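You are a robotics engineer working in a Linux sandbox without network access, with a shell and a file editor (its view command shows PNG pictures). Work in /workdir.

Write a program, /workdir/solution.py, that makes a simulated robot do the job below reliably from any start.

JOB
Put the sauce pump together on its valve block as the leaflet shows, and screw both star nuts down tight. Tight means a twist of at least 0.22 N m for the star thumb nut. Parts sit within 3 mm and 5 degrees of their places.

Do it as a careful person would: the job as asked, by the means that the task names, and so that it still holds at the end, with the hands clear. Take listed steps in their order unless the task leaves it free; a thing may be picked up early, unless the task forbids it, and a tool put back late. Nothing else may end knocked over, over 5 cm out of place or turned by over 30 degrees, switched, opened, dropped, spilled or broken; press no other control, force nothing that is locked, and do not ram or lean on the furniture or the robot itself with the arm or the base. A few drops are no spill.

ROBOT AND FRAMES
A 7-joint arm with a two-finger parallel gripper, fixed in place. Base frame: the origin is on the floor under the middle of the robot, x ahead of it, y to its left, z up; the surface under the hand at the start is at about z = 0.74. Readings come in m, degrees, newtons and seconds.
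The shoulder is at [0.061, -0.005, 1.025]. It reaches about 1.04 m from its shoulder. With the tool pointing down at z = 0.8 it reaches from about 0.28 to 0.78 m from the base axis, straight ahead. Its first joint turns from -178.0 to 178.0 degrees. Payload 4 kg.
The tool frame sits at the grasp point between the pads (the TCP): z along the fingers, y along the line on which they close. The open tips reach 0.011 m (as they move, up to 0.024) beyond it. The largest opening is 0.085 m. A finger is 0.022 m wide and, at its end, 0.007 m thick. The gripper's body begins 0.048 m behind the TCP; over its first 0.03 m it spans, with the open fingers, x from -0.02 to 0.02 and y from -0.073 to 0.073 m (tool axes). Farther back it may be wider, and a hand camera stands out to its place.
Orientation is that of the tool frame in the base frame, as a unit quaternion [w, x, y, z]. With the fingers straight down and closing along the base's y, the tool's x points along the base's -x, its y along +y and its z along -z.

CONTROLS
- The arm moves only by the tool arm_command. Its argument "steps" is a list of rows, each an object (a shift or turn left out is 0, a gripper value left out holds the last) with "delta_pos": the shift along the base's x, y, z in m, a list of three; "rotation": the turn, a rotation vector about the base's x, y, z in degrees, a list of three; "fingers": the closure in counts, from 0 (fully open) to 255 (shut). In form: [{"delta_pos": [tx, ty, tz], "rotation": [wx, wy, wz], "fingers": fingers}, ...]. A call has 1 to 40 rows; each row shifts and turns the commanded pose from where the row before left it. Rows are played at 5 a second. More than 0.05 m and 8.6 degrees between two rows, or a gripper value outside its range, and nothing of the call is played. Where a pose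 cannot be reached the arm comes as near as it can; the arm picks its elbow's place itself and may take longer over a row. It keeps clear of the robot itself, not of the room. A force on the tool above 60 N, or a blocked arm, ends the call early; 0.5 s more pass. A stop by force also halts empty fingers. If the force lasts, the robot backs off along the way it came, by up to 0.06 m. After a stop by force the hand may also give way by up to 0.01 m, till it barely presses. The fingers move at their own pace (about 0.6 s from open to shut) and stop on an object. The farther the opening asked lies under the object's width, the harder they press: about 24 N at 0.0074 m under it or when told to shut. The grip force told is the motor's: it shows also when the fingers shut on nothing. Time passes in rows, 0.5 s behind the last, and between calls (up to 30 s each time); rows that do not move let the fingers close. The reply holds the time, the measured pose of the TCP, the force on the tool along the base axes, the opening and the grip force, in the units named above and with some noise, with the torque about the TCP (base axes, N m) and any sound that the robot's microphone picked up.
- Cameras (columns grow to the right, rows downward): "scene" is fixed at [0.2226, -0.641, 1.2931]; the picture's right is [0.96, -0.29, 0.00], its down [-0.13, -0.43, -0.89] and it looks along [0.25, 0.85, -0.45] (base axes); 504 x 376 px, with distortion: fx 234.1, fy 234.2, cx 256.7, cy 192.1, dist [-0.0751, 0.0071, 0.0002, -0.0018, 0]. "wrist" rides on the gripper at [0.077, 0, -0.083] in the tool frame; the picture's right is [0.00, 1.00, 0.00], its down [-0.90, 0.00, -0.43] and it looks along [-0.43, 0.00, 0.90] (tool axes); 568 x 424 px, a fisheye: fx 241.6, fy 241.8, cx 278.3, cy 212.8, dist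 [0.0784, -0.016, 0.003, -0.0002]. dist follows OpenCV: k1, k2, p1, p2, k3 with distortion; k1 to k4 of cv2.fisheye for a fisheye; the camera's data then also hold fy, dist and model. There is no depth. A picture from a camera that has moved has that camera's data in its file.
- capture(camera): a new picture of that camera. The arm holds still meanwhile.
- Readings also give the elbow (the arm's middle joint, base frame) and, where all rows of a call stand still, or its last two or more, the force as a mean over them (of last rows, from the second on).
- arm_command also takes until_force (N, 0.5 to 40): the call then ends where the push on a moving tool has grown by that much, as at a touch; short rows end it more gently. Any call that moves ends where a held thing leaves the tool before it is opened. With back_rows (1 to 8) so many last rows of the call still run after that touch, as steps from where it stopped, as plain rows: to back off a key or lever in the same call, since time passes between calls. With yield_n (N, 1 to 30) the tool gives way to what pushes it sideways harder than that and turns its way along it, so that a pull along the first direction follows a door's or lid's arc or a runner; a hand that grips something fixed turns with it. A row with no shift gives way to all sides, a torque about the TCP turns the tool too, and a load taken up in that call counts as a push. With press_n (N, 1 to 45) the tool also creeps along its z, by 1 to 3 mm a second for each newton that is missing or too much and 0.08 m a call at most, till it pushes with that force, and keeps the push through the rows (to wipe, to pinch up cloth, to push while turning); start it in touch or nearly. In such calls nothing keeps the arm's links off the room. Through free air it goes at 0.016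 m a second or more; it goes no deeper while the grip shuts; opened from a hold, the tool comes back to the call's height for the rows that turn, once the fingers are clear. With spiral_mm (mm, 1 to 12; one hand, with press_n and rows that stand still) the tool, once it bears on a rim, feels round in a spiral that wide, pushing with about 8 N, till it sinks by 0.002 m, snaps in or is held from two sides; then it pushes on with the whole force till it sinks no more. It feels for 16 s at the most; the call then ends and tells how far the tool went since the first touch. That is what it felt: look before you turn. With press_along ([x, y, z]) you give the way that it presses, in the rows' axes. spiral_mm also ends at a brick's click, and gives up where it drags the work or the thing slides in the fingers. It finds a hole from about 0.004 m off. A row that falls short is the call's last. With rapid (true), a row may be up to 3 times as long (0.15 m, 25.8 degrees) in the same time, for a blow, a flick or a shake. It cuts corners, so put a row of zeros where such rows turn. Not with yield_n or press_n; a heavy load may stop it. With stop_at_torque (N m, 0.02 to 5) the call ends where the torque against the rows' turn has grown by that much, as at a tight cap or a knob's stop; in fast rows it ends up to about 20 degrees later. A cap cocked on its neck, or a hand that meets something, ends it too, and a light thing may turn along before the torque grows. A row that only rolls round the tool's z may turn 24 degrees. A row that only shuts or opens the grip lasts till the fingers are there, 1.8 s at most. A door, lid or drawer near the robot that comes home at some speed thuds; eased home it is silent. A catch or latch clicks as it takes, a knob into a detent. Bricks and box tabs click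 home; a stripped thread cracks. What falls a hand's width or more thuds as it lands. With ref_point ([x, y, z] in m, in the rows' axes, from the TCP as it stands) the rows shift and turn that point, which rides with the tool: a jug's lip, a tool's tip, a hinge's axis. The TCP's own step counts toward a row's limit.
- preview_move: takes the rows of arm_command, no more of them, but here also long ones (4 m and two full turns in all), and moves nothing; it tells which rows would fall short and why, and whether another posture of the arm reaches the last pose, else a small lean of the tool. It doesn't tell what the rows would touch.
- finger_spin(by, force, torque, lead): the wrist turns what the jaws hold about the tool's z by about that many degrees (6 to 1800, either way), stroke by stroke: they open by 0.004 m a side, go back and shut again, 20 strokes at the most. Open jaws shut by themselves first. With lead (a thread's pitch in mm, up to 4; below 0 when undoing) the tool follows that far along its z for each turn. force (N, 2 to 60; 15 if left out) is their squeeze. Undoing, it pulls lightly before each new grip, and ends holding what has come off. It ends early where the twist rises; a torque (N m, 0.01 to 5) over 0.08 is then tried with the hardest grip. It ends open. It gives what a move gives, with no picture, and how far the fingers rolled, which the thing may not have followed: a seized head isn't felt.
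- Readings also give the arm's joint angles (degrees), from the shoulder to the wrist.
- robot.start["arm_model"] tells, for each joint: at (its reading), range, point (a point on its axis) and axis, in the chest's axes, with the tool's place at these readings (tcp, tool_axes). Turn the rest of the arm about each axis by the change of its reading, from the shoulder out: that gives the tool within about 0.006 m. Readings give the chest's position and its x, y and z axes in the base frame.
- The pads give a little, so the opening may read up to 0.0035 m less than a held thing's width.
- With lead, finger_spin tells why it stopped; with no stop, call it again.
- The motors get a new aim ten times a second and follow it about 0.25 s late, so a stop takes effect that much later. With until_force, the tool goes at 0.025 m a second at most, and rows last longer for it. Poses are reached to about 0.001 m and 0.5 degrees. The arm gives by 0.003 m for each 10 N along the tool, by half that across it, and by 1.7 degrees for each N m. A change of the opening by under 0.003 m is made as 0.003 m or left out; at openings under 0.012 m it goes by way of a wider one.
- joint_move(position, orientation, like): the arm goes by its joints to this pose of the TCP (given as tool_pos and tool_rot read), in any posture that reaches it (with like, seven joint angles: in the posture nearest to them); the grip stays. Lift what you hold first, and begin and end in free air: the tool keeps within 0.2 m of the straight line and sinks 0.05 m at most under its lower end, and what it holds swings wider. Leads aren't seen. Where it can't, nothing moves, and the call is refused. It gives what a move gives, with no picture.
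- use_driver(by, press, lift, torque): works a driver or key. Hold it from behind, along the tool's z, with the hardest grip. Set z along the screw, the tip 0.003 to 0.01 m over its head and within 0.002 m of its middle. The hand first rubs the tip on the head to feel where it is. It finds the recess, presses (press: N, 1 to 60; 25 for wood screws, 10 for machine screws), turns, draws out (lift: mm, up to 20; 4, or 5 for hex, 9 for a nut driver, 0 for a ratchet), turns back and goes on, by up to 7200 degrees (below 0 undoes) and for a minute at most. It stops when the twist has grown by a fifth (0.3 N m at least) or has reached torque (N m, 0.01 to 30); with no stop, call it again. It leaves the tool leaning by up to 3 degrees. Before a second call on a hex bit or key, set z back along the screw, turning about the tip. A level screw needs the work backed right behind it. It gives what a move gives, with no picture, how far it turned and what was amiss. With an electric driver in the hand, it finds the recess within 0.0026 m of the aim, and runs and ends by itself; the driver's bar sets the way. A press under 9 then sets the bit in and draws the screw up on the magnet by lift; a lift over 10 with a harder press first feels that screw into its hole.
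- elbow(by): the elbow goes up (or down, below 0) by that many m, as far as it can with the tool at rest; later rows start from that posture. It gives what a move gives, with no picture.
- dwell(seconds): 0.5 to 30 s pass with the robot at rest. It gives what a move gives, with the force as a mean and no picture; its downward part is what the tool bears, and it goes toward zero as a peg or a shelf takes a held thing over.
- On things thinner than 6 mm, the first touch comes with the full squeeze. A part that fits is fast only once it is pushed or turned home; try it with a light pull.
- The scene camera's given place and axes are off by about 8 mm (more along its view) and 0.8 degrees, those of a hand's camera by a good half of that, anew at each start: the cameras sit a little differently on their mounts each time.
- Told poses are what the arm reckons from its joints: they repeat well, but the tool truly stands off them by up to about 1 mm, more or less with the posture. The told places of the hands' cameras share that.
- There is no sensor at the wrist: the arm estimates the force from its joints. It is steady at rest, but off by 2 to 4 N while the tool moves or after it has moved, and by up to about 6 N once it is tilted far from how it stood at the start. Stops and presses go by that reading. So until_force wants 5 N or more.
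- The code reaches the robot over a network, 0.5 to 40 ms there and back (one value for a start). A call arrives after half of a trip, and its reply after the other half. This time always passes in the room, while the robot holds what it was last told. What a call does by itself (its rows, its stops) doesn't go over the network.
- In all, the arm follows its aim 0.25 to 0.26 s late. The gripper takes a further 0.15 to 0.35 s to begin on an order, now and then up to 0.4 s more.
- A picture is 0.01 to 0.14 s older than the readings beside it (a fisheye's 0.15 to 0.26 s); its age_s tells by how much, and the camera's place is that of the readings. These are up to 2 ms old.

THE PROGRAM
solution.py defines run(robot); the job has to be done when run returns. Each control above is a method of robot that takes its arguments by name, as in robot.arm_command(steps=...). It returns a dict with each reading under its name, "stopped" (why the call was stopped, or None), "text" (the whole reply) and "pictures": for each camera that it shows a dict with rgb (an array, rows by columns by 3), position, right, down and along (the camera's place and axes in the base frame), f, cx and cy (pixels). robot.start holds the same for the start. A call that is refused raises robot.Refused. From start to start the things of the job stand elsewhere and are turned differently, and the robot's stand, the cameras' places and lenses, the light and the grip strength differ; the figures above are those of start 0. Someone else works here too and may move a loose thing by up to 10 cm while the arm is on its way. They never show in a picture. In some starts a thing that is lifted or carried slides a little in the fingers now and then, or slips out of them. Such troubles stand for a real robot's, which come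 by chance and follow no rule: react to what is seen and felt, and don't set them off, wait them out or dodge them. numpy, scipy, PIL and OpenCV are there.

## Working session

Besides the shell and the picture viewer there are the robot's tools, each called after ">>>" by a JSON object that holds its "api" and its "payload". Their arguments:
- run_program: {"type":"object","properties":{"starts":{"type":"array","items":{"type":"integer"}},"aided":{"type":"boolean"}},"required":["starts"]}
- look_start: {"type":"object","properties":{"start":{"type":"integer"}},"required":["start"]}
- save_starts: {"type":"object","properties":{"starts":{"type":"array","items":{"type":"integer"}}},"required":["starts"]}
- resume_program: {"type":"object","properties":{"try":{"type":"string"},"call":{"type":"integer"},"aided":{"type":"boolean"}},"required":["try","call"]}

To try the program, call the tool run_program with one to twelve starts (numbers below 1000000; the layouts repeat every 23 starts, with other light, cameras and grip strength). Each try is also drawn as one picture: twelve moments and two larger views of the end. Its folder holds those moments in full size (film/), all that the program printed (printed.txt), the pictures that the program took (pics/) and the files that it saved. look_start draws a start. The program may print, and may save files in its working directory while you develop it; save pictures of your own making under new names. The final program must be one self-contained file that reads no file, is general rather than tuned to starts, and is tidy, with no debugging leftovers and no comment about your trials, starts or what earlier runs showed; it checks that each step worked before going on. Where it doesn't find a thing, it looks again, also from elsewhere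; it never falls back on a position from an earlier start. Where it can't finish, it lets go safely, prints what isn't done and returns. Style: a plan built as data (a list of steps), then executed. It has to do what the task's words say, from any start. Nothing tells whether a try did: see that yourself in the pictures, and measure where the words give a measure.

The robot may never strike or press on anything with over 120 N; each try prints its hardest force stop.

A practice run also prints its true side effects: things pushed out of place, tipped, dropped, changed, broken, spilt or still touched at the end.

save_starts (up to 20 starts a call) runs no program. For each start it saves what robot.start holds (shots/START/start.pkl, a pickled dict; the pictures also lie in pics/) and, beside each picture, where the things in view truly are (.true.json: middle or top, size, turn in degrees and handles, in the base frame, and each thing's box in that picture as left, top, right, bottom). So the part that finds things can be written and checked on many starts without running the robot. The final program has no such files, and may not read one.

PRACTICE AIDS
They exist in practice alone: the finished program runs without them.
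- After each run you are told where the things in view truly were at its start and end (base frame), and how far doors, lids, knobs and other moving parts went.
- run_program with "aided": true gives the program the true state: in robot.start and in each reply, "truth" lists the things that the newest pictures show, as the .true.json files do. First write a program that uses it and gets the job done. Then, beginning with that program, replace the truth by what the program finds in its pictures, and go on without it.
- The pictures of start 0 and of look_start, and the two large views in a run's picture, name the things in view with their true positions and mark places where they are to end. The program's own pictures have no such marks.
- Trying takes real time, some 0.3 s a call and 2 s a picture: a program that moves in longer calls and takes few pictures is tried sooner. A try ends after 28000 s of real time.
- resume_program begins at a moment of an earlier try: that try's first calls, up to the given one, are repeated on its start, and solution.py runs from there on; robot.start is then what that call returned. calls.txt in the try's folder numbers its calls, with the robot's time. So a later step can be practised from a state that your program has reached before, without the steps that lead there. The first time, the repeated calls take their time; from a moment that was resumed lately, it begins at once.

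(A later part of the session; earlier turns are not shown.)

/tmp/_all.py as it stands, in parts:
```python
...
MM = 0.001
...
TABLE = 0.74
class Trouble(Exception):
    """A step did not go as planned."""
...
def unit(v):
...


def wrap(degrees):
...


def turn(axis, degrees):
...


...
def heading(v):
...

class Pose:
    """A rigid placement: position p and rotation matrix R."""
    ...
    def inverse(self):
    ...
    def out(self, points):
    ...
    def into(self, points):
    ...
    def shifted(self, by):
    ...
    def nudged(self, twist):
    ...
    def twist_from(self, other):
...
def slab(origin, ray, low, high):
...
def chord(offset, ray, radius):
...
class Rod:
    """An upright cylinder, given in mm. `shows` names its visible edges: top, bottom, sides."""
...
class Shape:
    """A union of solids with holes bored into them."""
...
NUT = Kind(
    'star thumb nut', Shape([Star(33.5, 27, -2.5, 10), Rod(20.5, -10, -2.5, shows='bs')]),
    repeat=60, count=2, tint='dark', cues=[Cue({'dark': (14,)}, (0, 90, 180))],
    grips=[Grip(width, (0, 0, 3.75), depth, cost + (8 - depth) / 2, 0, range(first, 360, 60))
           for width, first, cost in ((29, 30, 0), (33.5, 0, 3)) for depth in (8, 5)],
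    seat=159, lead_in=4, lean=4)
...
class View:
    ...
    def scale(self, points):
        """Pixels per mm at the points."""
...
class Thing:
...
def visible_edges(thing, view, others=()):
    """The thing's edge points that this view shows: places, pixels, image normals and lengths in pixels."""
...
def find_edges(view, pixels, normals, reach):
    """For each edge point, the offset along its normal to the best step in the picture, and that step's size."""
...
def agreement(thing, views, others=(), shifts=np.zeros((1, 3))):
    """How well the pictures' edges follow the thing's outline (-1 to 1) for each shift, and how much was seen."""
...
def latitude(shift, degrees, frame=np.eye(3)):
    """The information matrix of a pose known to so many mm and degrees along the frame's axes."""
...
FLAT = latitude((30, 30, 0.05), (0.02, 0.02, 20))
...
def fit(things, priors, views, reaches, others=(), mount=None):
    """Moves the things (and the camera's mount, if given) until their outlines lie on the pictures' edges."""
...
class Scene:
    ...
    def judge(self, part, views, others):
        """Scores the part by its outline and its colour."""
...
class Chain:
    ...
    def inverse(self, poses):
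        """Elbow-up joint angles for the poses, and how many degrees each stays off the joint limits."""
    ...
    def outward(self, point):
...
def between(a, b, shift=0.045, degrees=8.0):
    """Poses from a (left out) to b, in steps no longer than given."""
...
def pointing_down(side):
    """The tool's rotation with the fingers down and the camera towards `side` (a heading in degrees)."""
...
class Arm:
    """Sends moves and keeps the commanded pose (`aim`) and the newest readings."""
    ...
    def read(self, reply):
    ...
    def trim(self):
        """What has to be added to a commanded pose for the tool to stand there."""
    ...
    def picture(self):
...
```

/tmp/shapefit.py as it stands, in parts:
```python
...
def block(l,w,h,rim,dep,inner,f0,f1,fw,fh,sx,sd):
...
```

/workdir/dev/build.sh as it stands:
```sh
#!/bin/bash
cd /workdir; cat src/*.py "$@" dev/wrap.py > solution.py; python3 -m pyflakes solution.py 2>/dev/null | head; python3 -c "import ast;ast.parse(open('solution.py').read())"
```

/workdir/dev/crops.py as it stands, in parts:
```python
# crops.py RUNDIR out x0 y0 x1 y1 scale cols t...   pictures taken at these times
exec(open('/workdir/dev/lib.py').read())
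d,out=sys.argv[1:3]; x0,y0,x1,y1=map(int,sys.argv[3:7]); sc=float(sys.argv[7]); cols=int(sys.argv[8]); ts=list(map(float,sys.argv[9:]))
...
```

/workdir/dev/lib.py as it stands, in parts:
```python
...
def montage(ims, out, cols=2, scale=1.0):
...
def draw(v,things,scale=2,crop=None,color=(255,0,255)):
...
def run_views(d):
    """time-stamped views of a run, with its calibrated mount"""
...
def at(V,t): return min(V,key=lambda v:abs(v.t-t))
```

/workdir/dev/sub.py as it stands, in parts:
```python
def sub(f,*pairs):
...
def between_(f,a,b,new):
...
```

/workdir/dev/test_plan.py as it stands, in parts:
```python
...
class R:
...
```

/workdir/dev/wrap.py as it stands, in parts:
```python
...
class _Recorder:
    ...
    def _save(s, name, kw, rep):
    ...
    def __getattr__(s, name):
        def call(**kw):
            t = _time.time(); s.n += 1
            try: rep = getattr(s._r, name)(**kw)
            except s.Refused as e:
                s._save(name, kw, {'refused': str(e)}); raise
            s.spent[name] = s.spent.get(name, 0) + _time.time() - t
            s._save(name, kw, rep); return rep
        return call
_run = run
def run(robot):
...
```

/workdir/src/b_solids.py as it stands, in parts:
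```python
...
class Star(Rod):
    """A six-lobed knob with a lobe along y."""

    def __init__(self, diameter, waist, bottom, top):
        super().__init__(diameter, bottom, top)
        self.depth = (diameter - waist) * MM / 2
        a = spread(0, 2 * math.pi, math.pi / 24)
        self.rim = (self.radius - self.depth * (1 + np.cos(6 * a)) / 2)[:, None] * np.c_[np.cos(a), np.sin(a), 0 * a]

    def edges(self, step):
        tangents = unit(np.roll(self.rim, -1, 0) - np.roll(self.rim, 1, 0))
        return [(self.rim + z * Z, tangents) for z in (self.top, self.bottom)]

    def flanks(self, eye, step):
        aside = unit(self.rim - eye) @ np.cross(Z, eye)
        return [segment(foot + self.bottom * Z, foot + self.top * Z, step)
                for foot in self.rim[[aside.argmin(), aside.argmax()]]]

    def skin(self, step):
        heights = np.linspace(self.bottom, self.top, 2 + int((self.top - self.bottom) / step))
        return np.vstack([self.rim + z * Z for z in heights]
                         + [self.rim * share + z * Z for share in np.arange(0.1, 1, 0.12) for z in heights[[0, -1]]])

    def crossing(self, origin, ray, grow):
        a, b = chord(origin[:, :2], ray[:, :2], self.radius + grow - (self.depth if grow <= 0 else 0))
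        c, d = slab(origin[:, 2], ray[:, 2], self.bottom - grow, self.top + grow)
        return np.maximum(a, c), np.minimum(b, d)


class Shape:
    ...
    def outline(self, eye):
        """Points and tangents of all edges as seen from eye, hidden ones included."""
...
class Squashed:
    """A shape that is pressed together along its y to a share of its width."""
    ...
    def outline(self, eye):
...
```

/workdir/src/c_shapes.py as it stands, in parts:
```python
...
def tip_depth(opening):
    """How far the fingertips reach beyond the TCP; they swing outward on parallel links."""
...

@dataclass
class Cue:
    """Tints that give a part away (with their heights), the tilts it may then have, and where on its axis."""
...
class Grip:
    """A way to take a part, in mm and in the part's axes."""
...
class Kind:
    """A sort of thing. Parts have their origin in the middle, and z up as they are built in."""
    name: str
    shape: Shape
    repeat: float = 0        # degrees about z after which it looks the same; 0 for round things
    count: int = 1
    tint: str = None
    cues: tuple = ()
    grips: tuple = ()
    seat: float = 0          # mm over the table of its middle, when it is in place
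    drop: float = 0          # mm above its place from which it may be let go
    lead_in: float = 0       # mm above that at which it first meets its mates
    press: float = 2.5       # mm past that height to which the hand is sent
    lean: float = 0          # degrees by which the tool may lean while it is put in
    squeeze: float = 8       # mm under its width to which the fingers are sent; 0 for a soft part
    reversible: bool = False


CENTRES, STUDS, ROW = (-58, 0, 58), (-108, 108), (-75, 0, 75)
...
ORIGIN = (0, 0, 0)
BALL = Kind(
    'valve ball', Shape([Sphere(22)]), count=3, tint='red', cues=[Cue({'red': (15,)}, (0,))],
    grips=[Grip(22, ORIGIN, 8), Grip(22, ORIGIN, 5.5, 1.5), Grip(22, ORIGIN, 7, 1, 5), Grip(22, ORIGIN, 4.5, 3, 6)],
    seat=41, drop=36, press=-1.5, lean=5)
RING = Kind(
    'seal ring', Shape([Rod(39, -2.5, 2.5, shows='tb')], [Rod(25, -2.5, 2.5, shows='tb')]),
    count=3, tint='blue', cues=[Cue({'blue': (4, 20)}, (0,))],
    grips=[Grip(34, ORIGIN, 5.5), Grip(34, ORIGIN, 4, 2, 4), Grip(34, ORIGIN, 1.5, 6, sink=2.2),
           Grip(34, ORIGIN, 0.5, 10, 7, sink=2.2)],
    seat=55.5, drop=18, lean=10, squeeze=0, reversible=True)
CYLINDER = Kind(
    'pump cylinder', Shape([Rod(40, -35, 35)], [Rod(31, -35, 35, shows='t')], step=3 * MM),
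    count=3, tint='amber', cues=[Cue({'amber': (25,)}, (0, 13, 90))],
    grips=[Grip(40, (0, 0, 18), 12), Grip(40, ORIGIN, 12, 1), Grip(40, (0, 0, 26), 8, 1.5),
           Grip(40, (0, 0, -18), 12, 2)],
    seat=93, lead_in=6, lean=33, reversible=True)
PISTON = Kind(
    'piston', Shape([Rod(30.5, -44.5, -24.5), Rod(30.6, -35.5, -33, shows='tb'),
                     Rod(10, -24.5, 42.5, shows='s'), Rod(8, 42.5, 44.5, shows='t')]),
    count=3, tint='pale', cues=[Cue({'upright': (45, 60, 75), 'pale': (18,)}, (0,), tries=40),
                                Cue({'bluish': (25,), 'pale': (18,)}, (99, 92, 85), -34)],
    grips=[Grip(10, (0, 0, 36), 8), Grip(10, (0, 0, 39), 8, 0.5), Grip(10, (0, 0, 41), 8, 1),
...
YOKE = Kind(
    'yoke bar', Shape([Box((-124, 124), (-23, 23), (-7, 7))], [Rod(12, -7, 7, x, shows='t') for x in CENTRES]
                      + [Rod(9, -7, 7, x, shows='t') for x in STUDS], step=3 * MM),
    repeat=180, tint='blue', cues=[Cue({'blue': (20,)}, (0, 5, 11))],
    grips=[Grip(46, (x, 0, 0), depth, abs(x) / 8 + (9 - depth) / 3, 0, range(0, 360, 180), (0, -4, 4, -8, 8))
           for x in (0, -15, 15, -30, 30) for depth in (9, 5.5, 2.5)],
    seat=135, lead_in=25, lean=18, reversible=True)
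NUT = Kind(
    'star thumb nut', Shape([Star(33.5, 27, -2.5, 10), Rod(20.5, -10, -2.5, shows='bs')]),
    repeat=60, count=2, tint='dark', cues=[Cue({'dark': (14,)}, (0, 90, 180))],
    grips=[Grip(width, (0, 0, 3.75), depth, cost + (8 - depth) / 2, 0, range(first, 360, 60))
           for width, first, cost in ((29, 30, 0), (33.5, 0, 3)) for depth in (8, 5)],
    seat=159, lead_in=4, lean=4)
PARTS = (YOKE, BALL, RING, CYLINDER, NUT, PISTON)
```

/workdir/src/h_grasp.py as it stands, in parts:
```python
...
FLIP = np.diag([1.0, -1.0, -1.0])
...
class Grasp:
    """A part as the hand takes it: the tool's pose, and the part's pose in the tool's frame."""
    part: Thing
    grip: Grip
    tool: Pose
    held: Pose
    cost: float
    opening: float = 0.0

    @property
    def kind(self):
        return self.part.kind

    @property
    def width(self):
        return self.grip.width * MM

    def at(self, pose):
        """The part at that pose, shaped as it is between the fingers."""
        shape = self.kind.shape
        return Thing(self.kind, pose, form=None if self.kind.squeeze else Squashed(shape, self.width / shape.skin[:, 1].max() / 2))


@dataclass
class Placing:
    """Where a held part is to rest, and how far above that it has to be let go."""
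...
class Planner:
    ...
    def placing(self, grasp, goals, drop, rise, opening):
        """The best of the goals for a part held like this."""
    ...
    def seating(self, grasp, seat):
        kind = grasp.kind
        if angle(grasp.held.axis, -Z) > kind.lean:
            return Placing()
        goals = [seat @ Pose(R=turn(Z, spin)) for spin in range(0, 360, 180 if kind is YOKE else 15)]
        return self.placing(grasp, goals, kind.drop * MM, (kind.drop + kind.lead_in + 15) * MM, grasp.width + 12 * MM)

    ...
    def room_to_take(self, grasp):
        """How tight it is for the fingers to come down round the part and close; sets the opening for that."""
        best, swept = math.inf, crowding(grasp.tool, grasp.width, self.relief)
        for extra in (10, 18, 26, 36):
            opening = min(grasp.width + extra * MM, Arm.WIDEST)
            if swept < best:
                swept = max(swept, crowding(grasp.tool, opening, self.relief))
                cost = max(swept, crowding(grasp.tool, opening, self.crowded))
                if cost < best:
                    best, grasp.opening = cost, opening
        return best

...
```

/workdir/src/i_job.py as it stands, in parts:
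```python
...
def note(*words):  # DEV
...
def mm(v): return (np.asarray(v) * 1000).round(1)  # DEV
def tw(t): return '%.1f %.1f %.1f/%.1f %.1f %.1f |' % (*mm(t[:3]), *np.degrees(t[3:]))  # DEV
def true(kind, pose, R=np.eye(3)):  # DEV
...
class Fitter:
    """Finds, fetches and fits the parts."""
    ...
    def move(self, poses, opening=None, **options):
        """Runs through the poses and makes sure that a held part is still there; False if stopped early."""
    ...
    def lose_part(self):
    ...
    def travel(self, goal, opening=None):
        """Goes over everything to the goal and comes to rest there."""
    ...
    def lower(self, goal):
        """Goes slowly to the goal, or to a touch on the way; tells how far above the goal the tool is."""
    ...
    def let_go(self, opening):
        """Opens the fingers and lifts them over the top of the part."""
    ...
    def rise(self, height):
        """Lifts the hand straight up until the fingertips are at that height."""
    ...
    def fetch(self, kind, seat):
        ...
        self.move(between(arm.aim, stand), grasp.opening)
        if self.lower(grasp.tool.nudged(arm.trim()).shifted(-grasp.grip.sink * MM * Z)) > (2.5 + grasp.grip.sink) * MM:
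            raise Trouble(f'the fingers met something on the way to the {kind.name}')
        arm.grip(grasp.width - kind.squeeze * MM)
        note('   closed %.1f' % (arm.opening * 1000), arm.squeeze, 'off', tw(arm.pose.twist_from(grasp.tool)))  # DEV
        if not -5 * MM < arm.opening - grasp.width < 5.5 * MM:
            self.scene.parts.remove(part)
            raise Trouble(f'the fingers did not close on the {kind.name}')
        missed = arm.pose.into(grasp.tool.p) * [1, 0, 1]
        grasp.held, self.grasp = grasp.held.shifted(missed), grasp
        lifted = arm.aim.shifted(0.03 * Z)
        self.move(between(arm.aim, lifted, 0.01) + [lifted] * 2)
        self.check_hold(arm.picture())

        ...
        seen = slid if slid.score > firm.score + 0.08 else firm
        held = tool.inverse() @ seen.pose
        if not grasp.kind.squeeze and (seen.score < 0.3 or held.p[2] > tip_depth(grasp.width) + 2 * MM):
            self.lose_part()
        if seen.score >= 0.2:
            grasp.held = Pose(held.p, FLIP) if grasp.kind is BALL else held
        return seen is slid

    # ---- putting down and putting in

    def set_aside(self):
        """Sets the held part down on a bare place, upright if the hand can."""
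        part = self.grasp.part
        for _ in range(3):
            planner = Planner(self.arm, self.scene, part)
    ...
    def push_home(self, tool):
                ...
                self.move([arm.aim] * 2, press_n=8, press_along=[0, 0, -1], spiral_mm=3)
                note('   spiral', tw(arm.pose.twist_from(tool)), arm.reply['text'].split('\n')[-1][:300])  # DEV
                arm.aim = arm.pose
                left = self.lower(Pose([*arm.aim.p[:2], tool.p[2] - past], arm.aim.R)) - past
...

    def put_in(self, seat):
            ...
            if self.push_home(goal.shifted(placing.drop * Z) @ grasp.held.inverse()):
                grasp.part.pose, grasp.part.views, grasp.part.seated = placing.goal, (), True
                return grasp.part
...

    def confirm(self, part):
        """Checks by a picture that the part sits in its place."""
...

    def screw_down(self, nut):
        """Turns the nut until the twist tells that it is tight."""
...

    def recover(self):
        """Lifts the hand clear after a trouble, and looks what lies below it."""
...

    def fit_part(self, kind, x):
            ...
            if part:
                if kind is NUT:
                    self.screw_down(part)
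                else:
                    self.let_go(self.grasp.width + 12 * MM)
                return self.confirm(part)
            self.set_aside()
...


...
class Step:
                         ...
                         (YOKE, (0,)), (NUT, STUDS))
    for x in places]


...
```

View /workdir/view/a.png

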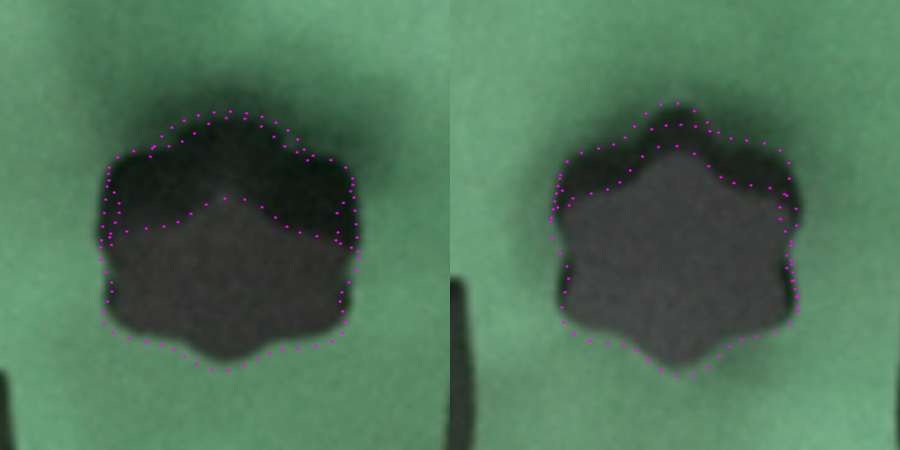

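```bash
cd /workdir && cat > /tmp/t.py <<'EOF'
exec(open('/workdir/dev/lib.py').read())
import dataclasses
from scipy.optimize import minimize
V=run_views('runs/012_start25')
cases=[([524.1,525.8],[433.6,16,750]),([813.7,815.2],[566,-371.8,750]),([793.4,795.5],[845,-168.6,750])]
class Star2(Star):
    def __init__(s,D,W,b,t,ts,bs): super().__init__(D,W,b,t); s.ts,s.bs=ts,bs
    def edges(s,step):
        tg=unit(np.roll(s.rim,-1,0)-np.roll(s.rim,1,0)); return [(s.rim*k+z*Z,tg) for z,k in ((s.top,s.ts),(s.bottom,s.bs))]
    def crossing(s,o,r,g):
        a,b=chord(o[:,:2],r[:,:2],(s.radius-s.depth)*min(s.ts,s.bs,1)+g); c,d=slab(o[:,2],r[:,2],s.bottom-g,s.top+g); return np.maximum(a,c),np.minimum(b,d)
P=[]
for ts,p in cases:
    vs=[at(V,x) for x in ts]; best=None
    for yaw in range(0,60,10):
        th=Thing(NUT,Pose(np.array(p)*MM,turn(Z,yaw))); fit([th],[FLAT],vs,(2,1.5,1,1)); th.score=agreement(th,vs)[0][0]
        if not best or th.score>best.score: best=th
    P.append((vs,best.pose))
def cost(x,show=False):
    D,W,b,ts,bs,H=x
    k=dataclasses.replace(NUT,shape=Shape([Star2(D,W,b,10,ts/30,bs/30),Rod(H,-10,b,shows='bs')])); res=[];ims=[]
    for vs,pose in P:
        th=Thing(k,pose); fit([th],[FLAT],vs,(1.5,1))
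        for v in vs:
            pts,px,n,l=visible_edges(th,v); o,s=find_edges(v,px,n,2.5); res+=list((o/v.scale(pts))[s>4])
        if show: ims.append(draw(v,[th],4,(th.pose.p,(45,45)))); print((th.pose.p-pose.p)*1000,agreement(th,vs)[0])
    if show: montage(ims,'view/a.png',3)
    return np.mean(np.log1p((np.array(res)/0.4)**2))
x0=np.array([33.5,27,-2.5,28,29,20.5]); print(cost([33.5,27,-2.5,30,30,20.5]))
r=minimize(cost,x0,method='Nelder-Mead',options=dict(maxfev=250,initial_simplex=np.vstack([x0,x0+np.eye(6)*[1,1,1.5,1,1,2]])))
print(r.x,r.fun); cost(r.x,True)
EOF
python3 /tmp/t.py
```

```text
1.2062263226464334
[34.0316 27.7513 -1.447  27.6694 29.361  16.6017] 0.7927259742624885
[0.1653 0.2635 0.0022] [0.7156]
[-0.0303 -0.2648  0.0069] [0.7211]
[-0.9315 -0.2357 -0.0105] [0.7014]
```

View /workdir/view/a.png

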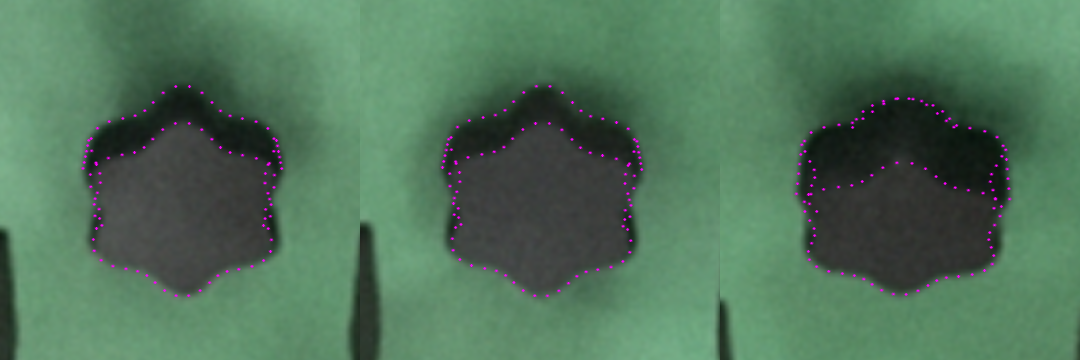

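```bash
cd /workdir && cat > /tmp/e.py <<'EOF'
exec(open('/workdir/dev/sub.py').read())
sub('b_solids.py',
 ('"""A six-lobed knob with a lobe along y."""', '"""A six-lobed knob with a lobe along y and a bevelled top."""\n\n    BEVEL = 0.92'),
 ("return [(self.rim + z * Z, tangents) for z in (self.top, self.bottom)]", "return [(self.rim * share + z * Z, tangents) for z, share in ((self.top, self.BEVEL), (self.bottom, 0.98))]"),
 ("a, b = chord(origin[:, :2], ray[:, :2], self.radius + grow - (self.depth if grow <= 0 else 0))", "a, b = chord(origin[:, :2], ray[:, :2], (self.radius - self.depth) * self.BEVEL + grow)"))
between_('c_shapes.py', "NUT = Kind(", None, '''NUT = Kind(
    'star thumb nut', Shape([Star(34, 27.7, -1.5, 10), Rod(19, -10, -1.5, shows='bs')]),
    repeat=60, count=2, tint='dark', cues=[Cue({'dark': (14,)}, (0, 90, 180))],
    grips=[Grip(33.5, (0, 0, 4), 8), Grip(33.5, (0, 0, 4), 5, 1.5)],
    seat=159, lead_in=4, lean=4)
PARTS = (YOKE, BALL, RING, CYLINDER, NUT, PISTON)

PITCH = 1.25         # mm, of the studs' thread
NUT_DOWN = 152       # mm over the table of the middle of a nut that bears on the yoke
TIGHT = 0.33         # N m, with a margin over the 0.22 that the job asks for


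''')
sub('c_shapes.py', ("grips=[Grip(34, ORIGIN, 5.5), Grip(34, ORIGIN, 4, 2, 4), Grip(34, ORIGIN, 1.5, 6, sink=2.2),\n           Grip(34, ORIGIN, 0.5, 10, 7, sink=2.2)],",
  "grips=[Grip(28, ORIGIN, 5), Grip(28, ORIGIN, 4, 2, 4), Grip(28, ORIGIN, 1.5, 6, sink=2.2),\n           Grip(28, ORIGIN, 0.5, 10, 7, sink=2.2)],"),
  ("    reversible: bool = False\n", "    roll: float = 0.3        # degrees by which it may stay askew between the pads\n    reversible: bool = False\n"),
  ("seat=135, lead_in=25, lean=18, reversible=True)", "seat=135, lead_in=25, lean=18, roll=3, reversible=True)"))
between_('h_grasp.py', "    @property\n    def width(self):", "@dataclass\nclass Placing", '''    @property
    def width(self):
        return self.grip.width * MM

    @property
    def release(self):
        """The opening at which the fingers are clear of the part."""
        return (self.width if self.kind.squeeze else 2 * self.kind.shape.reach) + 10 * MM

    def at(self, pose):
        """The part at that pose, shaped as it is between the fingers."""
        shape = self.kind.shape
        return Thing(self.kind, pose, form=None if self.kind.squeeze else Squashed(shape, self.width / shape.reach / 2))


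''')
sub('h_grasp.py', ("(kind.drop + kind.lead_in + 15) * MM, grasp.width + 12 * MM)", "(kind.drop + kind.lead_in + 15) * MM, grasp.release)"),
  ("for extra in (10, 18, 26, 36):\n            opening = min(grasp.width + extra * MM, Arm.WIDEST)", "for extra in (0, 8, 16, 26):\n            opening = min(grasp.release + extra * MM, Arm.WIDEST)"))
between_('i_job.py', "        missed = arm.pose.into(grasp.tool.p) * [1, 0, 1]", "    # ---- putting down and putting in", '''        view = arm.picture()
        seen = grasp.at(view.tool @ grasp.held.shifted(view.tool.into(grasp.tool.p) * [1, 0, 1]))
        fit([seen], [latitude((1, 0.5, 0.25), (kind.roll, 0.5, 5 if kind is NUT else 0.5), view.tool.R)], [view], (2, 1.5, 1, 1))
        note('   taken %.2f' % agreement(seen, [view])[0][0], tw((view.tool.inverse() @ seen.pose).twist_from(grasp.held)), true(kind, seen.pose, view.tool.R))  # DEV
        grasp.held, self.grasp = view.tool.inverse() @ seen.pose, grasp
        lifted = arm.aim.shifted(0.03 * Z)
        self.move(between(arm.aim, lifted, 0.01) + [lifted] * 2)
        self.check_hold(arm.picture())

    def check_hold(self, view):
        """Follows the part if it has sunk or turned between the pads; tells whether it has by much."""
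        grasp, tool = self.grasp, view.tool
        start, down = tool @ grasp.held, unit(tool.R[2] * [-1, 0, -1])
        across = np.cross(Y, down)
        falling = tool.R @ np.stack([across, Y, down], 1)
        found = []
        for tilts, sideways, leeway in (((0,), (0,), 0.3), (range(-48, 49, 4), range(-12, 13, 2), 3)):
            steps = np.array([(x, 0, z) for x in sideways for z in range(-6 if leeway > 1 else 0, 21)]) * MM
            tries = []
            for tilt in (0,) if grasp.kind is BALL else tilts:
                pose = tool @ Pose(0.015 * Z, turn(Y, tilt)) @ Pose(-0.015 * Z) @ grasp.held
                scores = agreement(grasp.at(pose), [view], (), steps @ falling.T)[0] - np.abs(steps) @ [10, 0, 8]
                tries.append((scores.max() - abs(tilt) / 400, pose.shifted(falling @ steps[scores.argmax()])))
            seen = grasp.at(max(tries, key=lambda entry: entry[0])[1])
            fit([seen], [latitude((leeway / 3, 0.1, 1), (grasp.kind.roll, leeway, 0.3), falling)], [view], (2, 1.5, 1, 1))
            self.scene.judge(seen, [view], ())
            found.append(seen)
        note('   hold', *['%.2f %s' % (t.score, tw((tool.inverse() @ t.pose).twist_from(grasp.held))) for t in found], true(grasp.kind, start, tool.R))  # DEV
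        seen = found[1] if found[1].score > found[0].score + 0.15 else found[0]
        held = tool.inverse() @ seen.pose
        if not grasp.kind.squeeze and (seen.score < 0.3 or held.p[2] > tip_depth(grasp.width) + 2 * MM):
            self.lose_part()
        if seen.score < 0.2:
            return False
        grasp.held = Pose(held.p, FLIP) if grasp.kind is BALL else held
        return np.abs(seen.pose.out(grasp.kind.shape.specks) - start.out(grasp.kind.shape.specks)).max() > 3 * MM

''')
between_('i_job.py', "    def confirm(self, part):", "    def recover(self):", '''    def sighting(self, part, views):
        """The part as the views show it close to its seat, scored by its outline."""
        others = [thing for thing in self.scene.things if thing is not part]
        seen = Thing(part.kind, part.pose)
        if part.kind is NUT:
            turned = [Thing(NUT, part.pose @ Pose(R=turn(Z, spin))) for spin in range(0, 60, 6)]
            seen = max(turned, key=lambda nut: agreement(nut, views, others)[0][0])
        leeway = ((0.2, 0.2, 3), (0.2, 0.2, 5)) if part.kind is NUT else ((1.5, 1.5, 0.3), (0.3, 0.3, 0.5))
        fit([seen], [latitude(*leeway)], views, (2.5, 2, 1.5, 1), others)
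        if part.kind is PISTON:
            seen.score = agreement(seen, views, others)[0][0]
        else:
            self.scene.judge(seen, views, others)
        note('   sighting %.2f %.0f' % (seen.score, agreement(seen, views, others)[1]), tw(seen.pose.twist_from(part.pose)), true(part.kind, part.pose))  # DEV
        return seen

    def confirm(self, part):
        """Checks by a picture that the part sits in its place."""
        seen = self.sighting(part, [self.arm.picture()])
        if part.kind is CYLINDER:
            part.pose = Pose([*seen.pose.out(0.035 * Z)[:2], part.pose.p[2]], part.pose.R)

    def spin(self, nut, degrees):
        """Turns the nut on by that much or till it is tight, and lifts the hand; tells whether it is tight."""
        arm, grip, tight = self.arm, NUT.grips[0], False
        reach = tip_depth(grip.width * MM) + (grip.point[2] - grip.depth) * MM
        while degrees > 10 and not tight:
            if not self.grasp:
                self.lower(Pose(nut.pose.p + reach * Z, pointing_down(heading(arm.aim.R[:, 0]))).nudged(arm.trim()))
            self.grasp = None
            arm.call('finger_spin', by=min(degrees, 1800), force=15, torque=TIGHT, lead=PITCH)
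            arm.aim, rolled, tight = arm.pose, arm.reply['fingers rolled'], 'twist' in (arm.stopped or '')
            degrees -= max(rolled, 10)
            nut.pose.p[2] = max(nut.pose.p[2] - rolled / 360 * PITCH * MM, TABLE + NUT_DOWN * MM)
            note('   spin', rolled, arm.stopped, mm(arm.pose.p - nut.pose.p - reach * Z), arm.joints[6], 'open %.0f' % (arm.opening * 1000))  # DEV
        self.rise(nut.pose.p[2] + 0.03)
        return tight

    def run_down(self, nut):
        """Screws the nut on till it almost bears: tightened alone, it would tip the yoke."""
        self.spin(nut, 360 * ((nut.pose.p[2] - TABLE) / MM - NUT_DOWN - 0.7) / PITCH)
        self.confirm(nut)

    def tighten(self, x):
        """Twists the nut on that stud tight."""
        place = self.scene.block.pose.out(x * MM * X)
        nut = min((part for part in self.scene.parts if part.kind is NUT), key=lambda part: np.linalg.norm(part.pose.p - place))
        if np.linalg.norm((self.arm.aim.p - place)[:2]) > 0.01:
            side = heading(self.arm.chain.outward(place)) - 60
            self.travel(Pose(nut.pose.p + 0.055 * Z, pointing_down(side)), 0.048)
        if not self.spin(nut, 2500):
            raise Trouble('the nut did not get tight')
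        self.confirm(nut)

''')
sub('i_job.py', ("""                if kind is NUT:
                    self.screw_down(part)
                else:
                    self.let_go(self.grasp.width + 12 * MM)
                return self.confirm(part)""", """                if kind is NUT:
                    return self.run_down(part)
                self.let_go(self.grasp.release)
                return self.confirm(part)"""),
 ("    for x in places]\n", "    for x in places] + [\n    Step(f'tighten the nut at {x} mm', Fitter.tighten, (x,)) for x in STUDS[::-1] * 2]\n"),
 ("grasp.part.pose, grasp.part.views, grasp.part.seated = placing.goal, (), True", "grasp.part.pose, grasp.part.views, grasp.part.seated = placing.goal.shifted(0), (), True"),
 ("arm.reply['text'].split('\\n')[-1][:300])", "arm.stopped)"))
sub('/workdir/dev/wrap.py', ("            s._save(name, kw, rep); return rep", "            s._save(name, kw, rep)\n            if rep.get('time_s', 0) > 1700: raise RuntimeError('dev time cap')\n            return rep"))
EOF
python3 /tmp/e.py && dev/build.sh && python3 dev/test_plan.py 23 27 29 2>&1 | cut -c1-200 | tail -20
```

```text
23 0 5s 
   ring r0.75 tilt0 cost 8.0 slant 8 grip 1 open 57 crowd 0.0 seat 1.3
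27 4 29s 
   ring r0.78 tilt0 cost 24.7 slant 16 grip 3 open 57 crowd 0.0 STAGE True 0.2 at [ 0.44 -0.39  0.74]
   ring r0.54 tilt0 cost 6.8 slant 0 grip 2 open 57 crowd 0.0 seat 0.5
   piston r0.37 tilt96 cost 33.2 slant 8 grip 3 open 48 crowd 0.0 STAGE False 0.7 at [ 0.44 -0.39  0.76]
   piston r0.54 tilt99 cost 21.2 slant 48 grip 6 open 46 crowd 0.0 STAGE True 1.0 at [0.45 0.24 0.78]
   piston r0.46 tilt0 cost 0.5 slant 0 grip 0 open 28 crowd 0.0 seat 0.2
   bar r0.57 tilt10 cost 8.5 slant 13 grip 5 open 64 crowd 1.5 seat 0.7
29 6 23s 
   ball r0.56 tilt0 cost 11.5 slant 16 grip 3 open 32 crowd 4.0 seat 0.4
   piston r0.48 tilt99 cost 31.9 slant 0 grip 3 open 48 crowd 0.0 STAGE False 0.3 at [0.52 0.12 0.76]
   piston r0.48 tilt99 cost 23.3 slant 48 grip 6 open 46 crowd 0.0 STAGE True 0.9 at [0.52 0.12 0.78]
   piston r0.48 tilt0 cost 0.4 slant 0 grip 0 open 28 crowd 0.0 seat 0.2
```

>>> {"api": "run_program", "payload": {"starts": [23,24,26,27,28,29,30,31], "aided": true}}

```text
start 23: the program ran to its end; ended at 459 s after 260 calls; force stops 0; side effects: none; picture: runs/013_start23/film.png
truly, at the start (base frame, m): valve ball middle [0.419, 0.414, 0.751], turned 83.0 degrees; seal ring middle [0.621, 0.507, 0.76], turned 87.0 degrees; pump cylinder middle [0.429, 0.256, 0.775], turned -104.0 degrees; piston middle [0.481, 0.0, 0.784], turned 176.0 degrees; valve ball middle [0.494, 0.343, 0.759], turned 117.0 degrees; seal ring middle [0.616, 0.432, 0.76], turned 87.0 degrees; pump cylinder middle [0.515, 0.204, 0.775], turned -122.0 degrees; piston middle [0.531, 0.077, 0.784], turned -159.0 degrees; valve ball middle [0.757, 0.164, 0.751], turned 42.0 degrees; seal ring middle [0.612, 0.357, 0.76], turned 87.0 degrees; pump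 cylinder middle [0.746, 0.242, 0.775], turned 21.0 degrees; piston middle [0.813, -0.115, 0.784], turned -96.0 degrees; yoke bar middle [0.527, -0.19, 0.765], turned -88.0 degrees; star thumb nut middle [0.729, -0.055, 0.75], turned 40.0 degrees; star thumb nut middle [0.431, -0.32, 0.758], turned -137.0 degrees; piston drain board middle [0.542, -0.189, 0.75], turned -88.0 degrees
truly, at the end (base frame, m): seal ring middle [0.644, 0.179, 0.795], turned -13.0 degrees; pump cylinder middle [0.429, 0.256, 0.775], turned -104.0 degrees; piston middle [0.481, 0.0, 0.784], turned 176.0 degrees; seal ring middle [0.646, 0.12, 0.795], turned 53.0 degrees; pump cylinder middle [0.515, 0.204, 0.775], turned -122.0 degrees; piston middle [0.531, 0.077, 0.784], turned -159.0 degrees; seal ring middle [0.644, 0.062, 0.795], turned 21.0 degrees; pump cylinder middle [0.746, 0.242, 0.775], turned 21.0 degrees; piston middle [0.813, -0.115, 0.784], turned -96.0 degrees; yoke bar middle [0.527, -0.19, 0.765], turned -88.0 degrees; star thumb nut middle [0.729, -0.055, 0.75], turned 40.0 degrees; star thumb nut middle [0.431, -0.32, 0.758], turned -137.0 degrees; piston drain board middle [0.542, -0.189, 0.75], turned -88.0 degrees

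start 24: the program ran to its end; ended at 1089 s after 430 calls; force stops 0; side effects: none; picture: runs/013_start24/film.png
truly, at the start (base frame, m): valve ball middle [0.393, 0.704, 0.751], turned -42.0 degrees; seal ring middle [0.211, 0.557, 0.76], turned 135.0 degrees; pump cylinder middle [0.329, 0.279, 0.775], turned -136.0 degrees; piston middle [0.472, 0.061, 0.784], turned -47.0 degrees; valve ball middle [0.162, 0.64, 0.751], turned -54.0 degrees; seal ring middle [0.264, 0.504, 0.76], turned 135.0 degrees; pump cylinder middle [0.261, 0.265, 0.775], turned 141.0 degrees; piston middle [0.44, 0.231, 0.784], turned -177.0 degrees; valve ball middle [0.083, 0.471, 0.751], turned -45.0 degrees; seal ring middle [0.317, 0.451, 0.76], turned 135.0 degrees; pump cylinder middle [0.436, 0.132, 0.775], turned 127.0 degrees; piston middle [0.825, 0.141, 0.792], turned 143.0 degrees; yoke bar middle [0.82, 0.002, 0.755], turned -170.0 degrees; star thumb nut middle [0.694, 0.207, 0.758], turned -124.0 degrees; star thumb nut middle [0.566, 0.007, 0.75], turned -13.0 degrees; seal drain board middle [0.272, 0.513, 0.749], turned -45.0 degrees
truly, at the end (base frame, m): piston middle [0.554, 0.287, 0.843], turned -17.0 degrees; piston middle [0.513, 0.328, 0.842], turned -178.0 degrees; piston middle [0.471, 0.37, 0.842], turned 172.0 degrees; yoke bar middle [0.512, 0.329, 0.875], turned -45.0 degrees; star thumb nut middle [0.436, 0.405, 0.892], turned 179.0 degrees; star thumb nut middle [0.589, 0.252, 0.892], turned 61.0 degrees; piston drain board middle [0.768, 0.134, 0.75], turned -27.0 degrees; leaflet middle [0.65, 0.594, 0.873], turned -33.0 degrees

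start 26: the program ran to its end; ended at 500 s after 298 calls; force stops 0; side effects: none; picture: runs/013_start26/film.png
truly, at the start (base frame, m): valve ball middle [0.373, 0.362, 0.751], turned -48.0 degrees; seal ring middle [0.443, 0.595, 0.76], turned 90.0 degrees; pump cylinder middle [0.669, 0.402, 0.775], turned -129.0 degrees; piston middle [0.569, 0.265, 0.784], turned 85.0 degrees; valve ball middle [0.304, 0.522, 0.751], turned 71.0 degrees; seal ring middle [0.443, 0.52, 0.76], turned 90.0 degrees; pump cylinder middle [0.347, 0.299, 0.775], turned 144.0 degrees; piston middle [0.619, 0.231, 0.784], turned -174.0 degrees; valve ball middle [0.286, 0.29, 0.751], turned -159.0 degrees; seal ring middle [0.443, 0.445, 0.76], turned 90.0 degrees; pump cylinder middle [0.378, 0.212, 0.775], turned 120.0 degrees; piston middle [0.269, 0.002, 0.784], turned -113.0 degrees; yoke bar middle [0.598, -0.166, 0.762], turned -1.0 degrees; star thumb nut middle [0.446, 0.248, 0.75], turned 31.0 degrees; star thumb nut middle [0.339, 0.017, 0.758], turned -60.0 degrees; piston drain board middle [0.457, -0.108, 0.75], turned -90.0 degrees
truly, at the end (base frame, m): seal ring middle [0.494, 0.282, 0.803], turned -1.0 degrees; pump cylinder middle [0.669, 0.402, 0.775], turned -129.0 degrees; piston middle [0.569, 0.265, 0.784], turned 85.0 degrees; seal ring middle [0.495, 0.162, 0.795], turned 30.0 degrees; pump cylinder middle [0.347, 0.299, 0.775], turned 144.0 degrees; piston middle [0.619, 0.231, 0.784], turned -174.0 degrees; seal ring middle [0.495, 0.22, 0.795], turned 59.0 degrees; pump cylinder middle [0.378, 0.212, 0.775], turned 120.0 degrees; piston middle [0.269, 0.002, 0.784], turned -113.0 degrees; yoke bar middle [0.598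, -0.166, 0.762], turned -1.0 degrees; star thumb nut middle [0.446, 0.248, 0.75], turned 31.0 degrees; star thumb nut middle [0.339, 0.017, 0.758], turned -60.0 degrees; piston drain board middle [0.457, -0.108, 0.75], turned -90.0 degrees

start 27: the program ran to its end; ended at 197 s after 127 calls; force stops 0; side effects: pump seal is still touched; picture: runs/013_start27/film.png
truly, at the start (base frame, m): valve ball middle [0.365, 0.495, 0.751], turned 91.0 degrees; seal ring middle [0.621, 0.54, 0.76], turned 68.0 degrees; pump cylinder middle [0.739, 0.226, 0.775], turned -58.0 degrees; piston middle [0.392, -0.168, 0.751], turned -100.0 degrees; valve ball middle [0.381, 0.324, 0.751], turned -108.0 degrees; seal ring middle [0.593, 0.471, 0.76], turned 68.0 degrees; pump cylinder middle [0.495, 0.156, 0.775], turned -67.0 degrees; piston middle [0.719, -0.172, 0.792], turned 128.0 degrees; valve ball middle [0.456, 0.214, 0.751], turned -111.0 degrees; seal ring middle [0.564, 0.402, 0.76], turned 68.0 degrees; pump cylinder middle [0.502, 0.04, 0.775], turned -133.0 degrees; piston middle [0.408, -0.023, 0.784], turned -19.0 degrees; yoke bar middle [0.624, -0.058, 0.751], turned 171.0 degrees; star thumb nut middle [0.62, -0.245, 0.758], turned 172.0 degrees; star thumb nut middle [0.437, 0.131, 0.75], turned 83.0 degrees; piston drain board middle [0.6, -0.211, 0.75], turned -100.0 degrees
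truly, at the end (base frame, m): seal ring middle [0.622, 0.541, 0.863], turned 66.0 degrees; pump cylinder middle [0.739, 0.226, 0.775], turned -58.0 degrees; piston middle [0.392, -0.168, 0.751], turned -100.0 degrees; seal ring middle [0.595, 0.119, 0.795], turned 32.0 degrees; pump cylinder middle [0.495, 0.156, 0.775], turned -67.0 degrees; piston middle [0.719, -0.172, 0.792], turned 128.0 degrees; seal ring middle [0.596, 0.062, 0.795], turned 37.0 degrees; pump cylinder middle [0.502, 0.04, 0.775], turned -133.0 degrees; piston middle [0.408, -0.023, 0.784], turned -19.0 degrees; yoke bar middle [0.624, -0.058, 0.751], turned 171.0 degrees; star thumb nut middle [0.62, -0.245, 0.758], turned 172.0 degrees; star thumb nut middle [0.437, 0.131, 0.75], turned 83.0 degrees; seal drain board middle [0.605, 0.465, 0.749], turned -113.0 degrees

start 28: the program ran to its end; ended at 509 s after 336 calls; force stops 0; side effects: none; picture: runs/013_start28/film.png
truly, at the start (base frame, m): valve ball middle [0.801, 0.438, 0.751], turned -139.0 degrees; seal ring middle [0.543, 0.445, 0.76], turned 90.0 degrees; pump cylinder middle [0.665, 0.398, 0.783], turned -16.0 degrees; piston middle [0.459, 0.128, 0.784], turned 159.0 degrees; valve ball middle [0.684, 0.187, 0.751], turned 81.0 degrees; seal ring middle [0.543, 0.37, 0.76], turned 90.0 degrees; pump cylinder middle [0.759, 0.203, 0.775], turned -147.0 degrees; piston middle [0.381, 0.011, 0.784], turned 67.0 degrees; valve ball middle [0.479, -0.019, 0.751], turned -139.0 degrees; seal ring middle [0.543, 0.295, 0.76], turned 90.0 degrees; pump cylinder middle [0.38, 0.401, 0.775], turned -125.0 degrees; piston middle [0.694, 0.133, 0.784], turned -121.0 degrees; yoke bar middle [0.55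, -0.104, 0.752], turned -171.0 degrees; star thumb nut middle [0.449, -0.285, 0.758], turned 148.0 degrees; star thumb nut middle [0.526, -0.386, 0.758], turned -79.0 degrees; seal drain board middle [0.555, 0.37, 0.749], turned -90.0 degrees
truly, at the end (base frame, m): pump cylinder middle [0.595, 0.071, 0.833], turned -76.0 degrees; piston middle [0.595, 0.013, 0.843], turned 144.0 degrees; pump cylinder middle [0.595, 0.128, 0.833], turned -105.0 degrees; piston middle [0.381, 0.011, 0.784], turned 67.0 degrees; pump cylinder middle [0.595, 0.013, 0.833], turned -169.0 degrees; piston middle [0.595, 0.071, 0.843], turned -121.0 degrees; yoke bar middle [0.55, -0.104, 0.752], turned -171.0 degrees; star thumb nut middle [0.449, -0.285, 0.758], turned 148.0 degrees; star thumb nut middle [0.526, -0.386, 0.758], turned -79.0 degrees; piston drain board middle [0.552, -0.253, 0.75], turned -80.0 degrees; seal drain board middle [0.555, 0.37, 0.749], turned -90.0 degrees

start 29: the program ran to its end; ended at 490 s after 259 calls; force stops 0; side effects: none; picture: runs/013_start29/film.png
truly, at the start (base frame, m): valve ball middle [0.536, 0.155, 0.751], turned -136.0 degrees; seal ring middle [0.593, 0.495, 0.76], turned 90.0 degrees; pump cylinder middle [0.426, 0.294, 0.775], turned 122.0 degrees; piston middle [0.458, -0.193, 0.792], turned -34.0 degrees; valve ball middle [0.603, 0.125, 0.751], turned -95.0 degrees; seal ring middle [0.593, 0.42, 0.76], turned 90.0 degrees; pump cylinder middle [0.779, 0.412, 0.775], turned -170.0 degrees; piston middle [0.738, 0.043, 0.784], turned 22.0 degrees; valve ball middle [0.586, 0.602, 0.751], turned 22.0 degrees; seal ring middle [0.593, 0.345, 0.76], turned 90.0 degrees; pump cylinder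 middle [0.738, 0.144, 0.775], turned -53.0 degrees; piston middle [0.543, 0.007, 0.751], turned 21.0 degrees; yoke bar middle [0.551, -0.267, 0.763], turned -94.0 degrees; star thumb nut middle [0.736, -0.022, 0.75], turned -166.0 degrees; star thumb nut middle [0.694, -0.223, 0.758], turned -93.0 degrees; piston drain board middle [0.57, -0.216, 0.75], turned -104.0 degrees
truly, at the end (base frame, m): seal ring middle [0.644, 0.178, 0.795], turned -7.0 degrees; pump cylinder middle [0.426, 0.294, 0.775], turned 122.0 degrees; piston middle [0.458, -0.193, 0.792], turned -34.0 degrees; seal ring middle [0.644, 0.062, 0.795], turned 30.0 degrees; pump cylinder middle [0.779, 0.412, 0.775], turned -170.0 degrees; piston middle [0.738, 0.043, 0.784], turned 22.0 degrees; seal ring middle [0.644, 0.119, 0.795], turned 50.0 degrees; pump cylinder middle [0.738, 0.144, 0.775], turned -53.0 degrees; piston middle [0.543, 0.007, 0.751], turned 21.0 degrees; yoke bar middle [0.551, -0.267, 0.763], turned -94.0 degrees; star thumb nut middle [0.736, -0.022, 0.75], turned -166.0 degrees; star thumb nut middle [0.694, -0.223, 0.758], turned -93.0 degrees; piston drain board middle [0.57, -0.216, 0.75], turned -104.0 degrees

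start 30: the program ran to its end; ended at 461 s after 313 calls; force stops 0; side effects: pump nut is still touched; picture: runs/013_start30/film.png
truly, at the start (base frame, m): valve ball middle [0.723, -0.394, 0.751], turned -179.0 degrees; seal ring middle [0.59, -0.447, 0.76], turned 7.0 degrees; pump cylinder middle [0.576, -0.265, 0.76], turned 174.0 degrees; piston middle [0.174, -0.56, 0.784], turned 166.0 degrees; valve ball middle [0.474, -0.415, 0.759], turned 173.0 degrees; seal ring middle [0.515, -0.455, 0.76], turned 7.0 degrees; pump cylinder middle [0.374, -0.476, 0.779], turned 108.0 degrees; piston middle [-0.179, -0.655, 0.784], turned 139.0 degrees; valve ball middle [0.336, -0.383, 0.751], turned -120.0 degrees; seal ring middle [0.441, -0.464, 0.76], turned 7.0 degrees; pump cylinder middle [0.441, -0.655, 0.759], turned 9.0 degrees; piston middle [-0.185, -0.271, 0.784], turned 54.0 degrees; yoke bar middle [0.147, -0.346, 0.751], turned -175.0 degrees; star thumb nut middle [0.079, -0.583, 0.75], turned 102.0 degrees; star thumb nut middle [0.131, -0.432, 0.75], turned -77.0 degrees; piston drain board middle [-0.08, -0.455, 0.75], turned -180.0 degrees
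truly, at the end (base frame, m): pump cylinder middle [0.278, -0.496, 0.833], turned 60.0 degrees; piston middle [0.22, -0.496, 0.842], turned 166.0 degrees; pump cylinder middle [0.163, -0.496, 0.833], turned 103.0 degrees; piston middle [0.278, -0.496, 0.842], turned -175.0 degrees; pump cylinder middle [0.22, -0.496, 0.833], turned -165.0 degrees; piston middle [0.163, -0.496, 0.842], turned 113.0 degrees; yoke bar middle [0.22, -0.495, 0.875], turned -180.0 degrees; star thumb nut middle [0.079, -0.583, 0.864], turned 102.0 degrees; star thumb nut middle [0.131, -0.432, 0.75], turned -77.0 degrees; leaflet middle [0.157, -0.788, 0.873], turned -179.0 degrees; piston drain board middle [-0.08, -0.455, 0.75], turned -180.0 degrees

start 31: the program ran to its end; ended at 526 s after 325 calls; force stops 0; side effects: none; picture: runs/013_start31/film.png
truly, at the start (base frame, m): valve ball middle [0.429, 0.188, 0.751], turned -100.0 degrees; seal ring middle [0.493, 0.545, 0.76], turned 90.0 degrees; pump cylinder middle [0.562, 0.666, 0.775], turned 29.0 degrees; piston middle [0.377, 0.212, 0.784], turned 42.0 degrees; seal ring middle [0.493, 0.47, 0.76], turned 90.0 degrees; pump cylinder middle [0.747, 0.5, 0.775], turned -52.0 degrees; piston middle [0.485, -0.082, 0.792], turned -33.0 degrees; valve ball middle [0.691, 0.248, 0.751], turned 137.0 degrees; seal ring middle [0.493, 0.395, 0.76], turned 90.0 degrees; pump cylinder middle [0.341, 0.341, 0.775], turned -80.0 degrees; piston middle [0.68, -0.013, 0.784], turned 37.0 degrees; yoke bar middle [0.385, -0.233, 0.762], turned 163.0 degrees; star thumb nut middle [0.679, 0.133, 0.75], turned -157.0 degrees; star thumb nut middle [0.351, 0.028, 0.75], turned 179.0 degrees
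truly, at the end (base frame, m): pump cylinder middle [0.545, 0.17, 0.833], turned -60.0 degrees; piston middle [0.545, 0.17, 0.843], turned 26.0 degrees; pump cylinder middle [0.545, 0.228, 0.833], turned 23.0 degrees; piston middle [0.471, 0.049, 0.751], turned -149.0 degrees; pump cylinder middle [0.544, 0.112, 0.833], turned -109.0 degrees; piston middle [0.545, 0.113, 0.843], turned 52.0 degrees; yoke bar middle [0.385, -0.233, 0.762], turned 163.0 degrees; star thumb nut middle [0.679, 0.133, 0.75], turned -157.0 degrees; star thumb nut middle [0.351, 0.028, 0.75], turned 179.0 degrees; piston drain board middle [0.46, -0.158, 0.75], turned -85.0 degrees; leaflet middle [0.835, 0.17, 0.873], turned -93.0 degrees; seal drain board middle [0.505, 0.47, 0.749], turned -90.0 degrees
```

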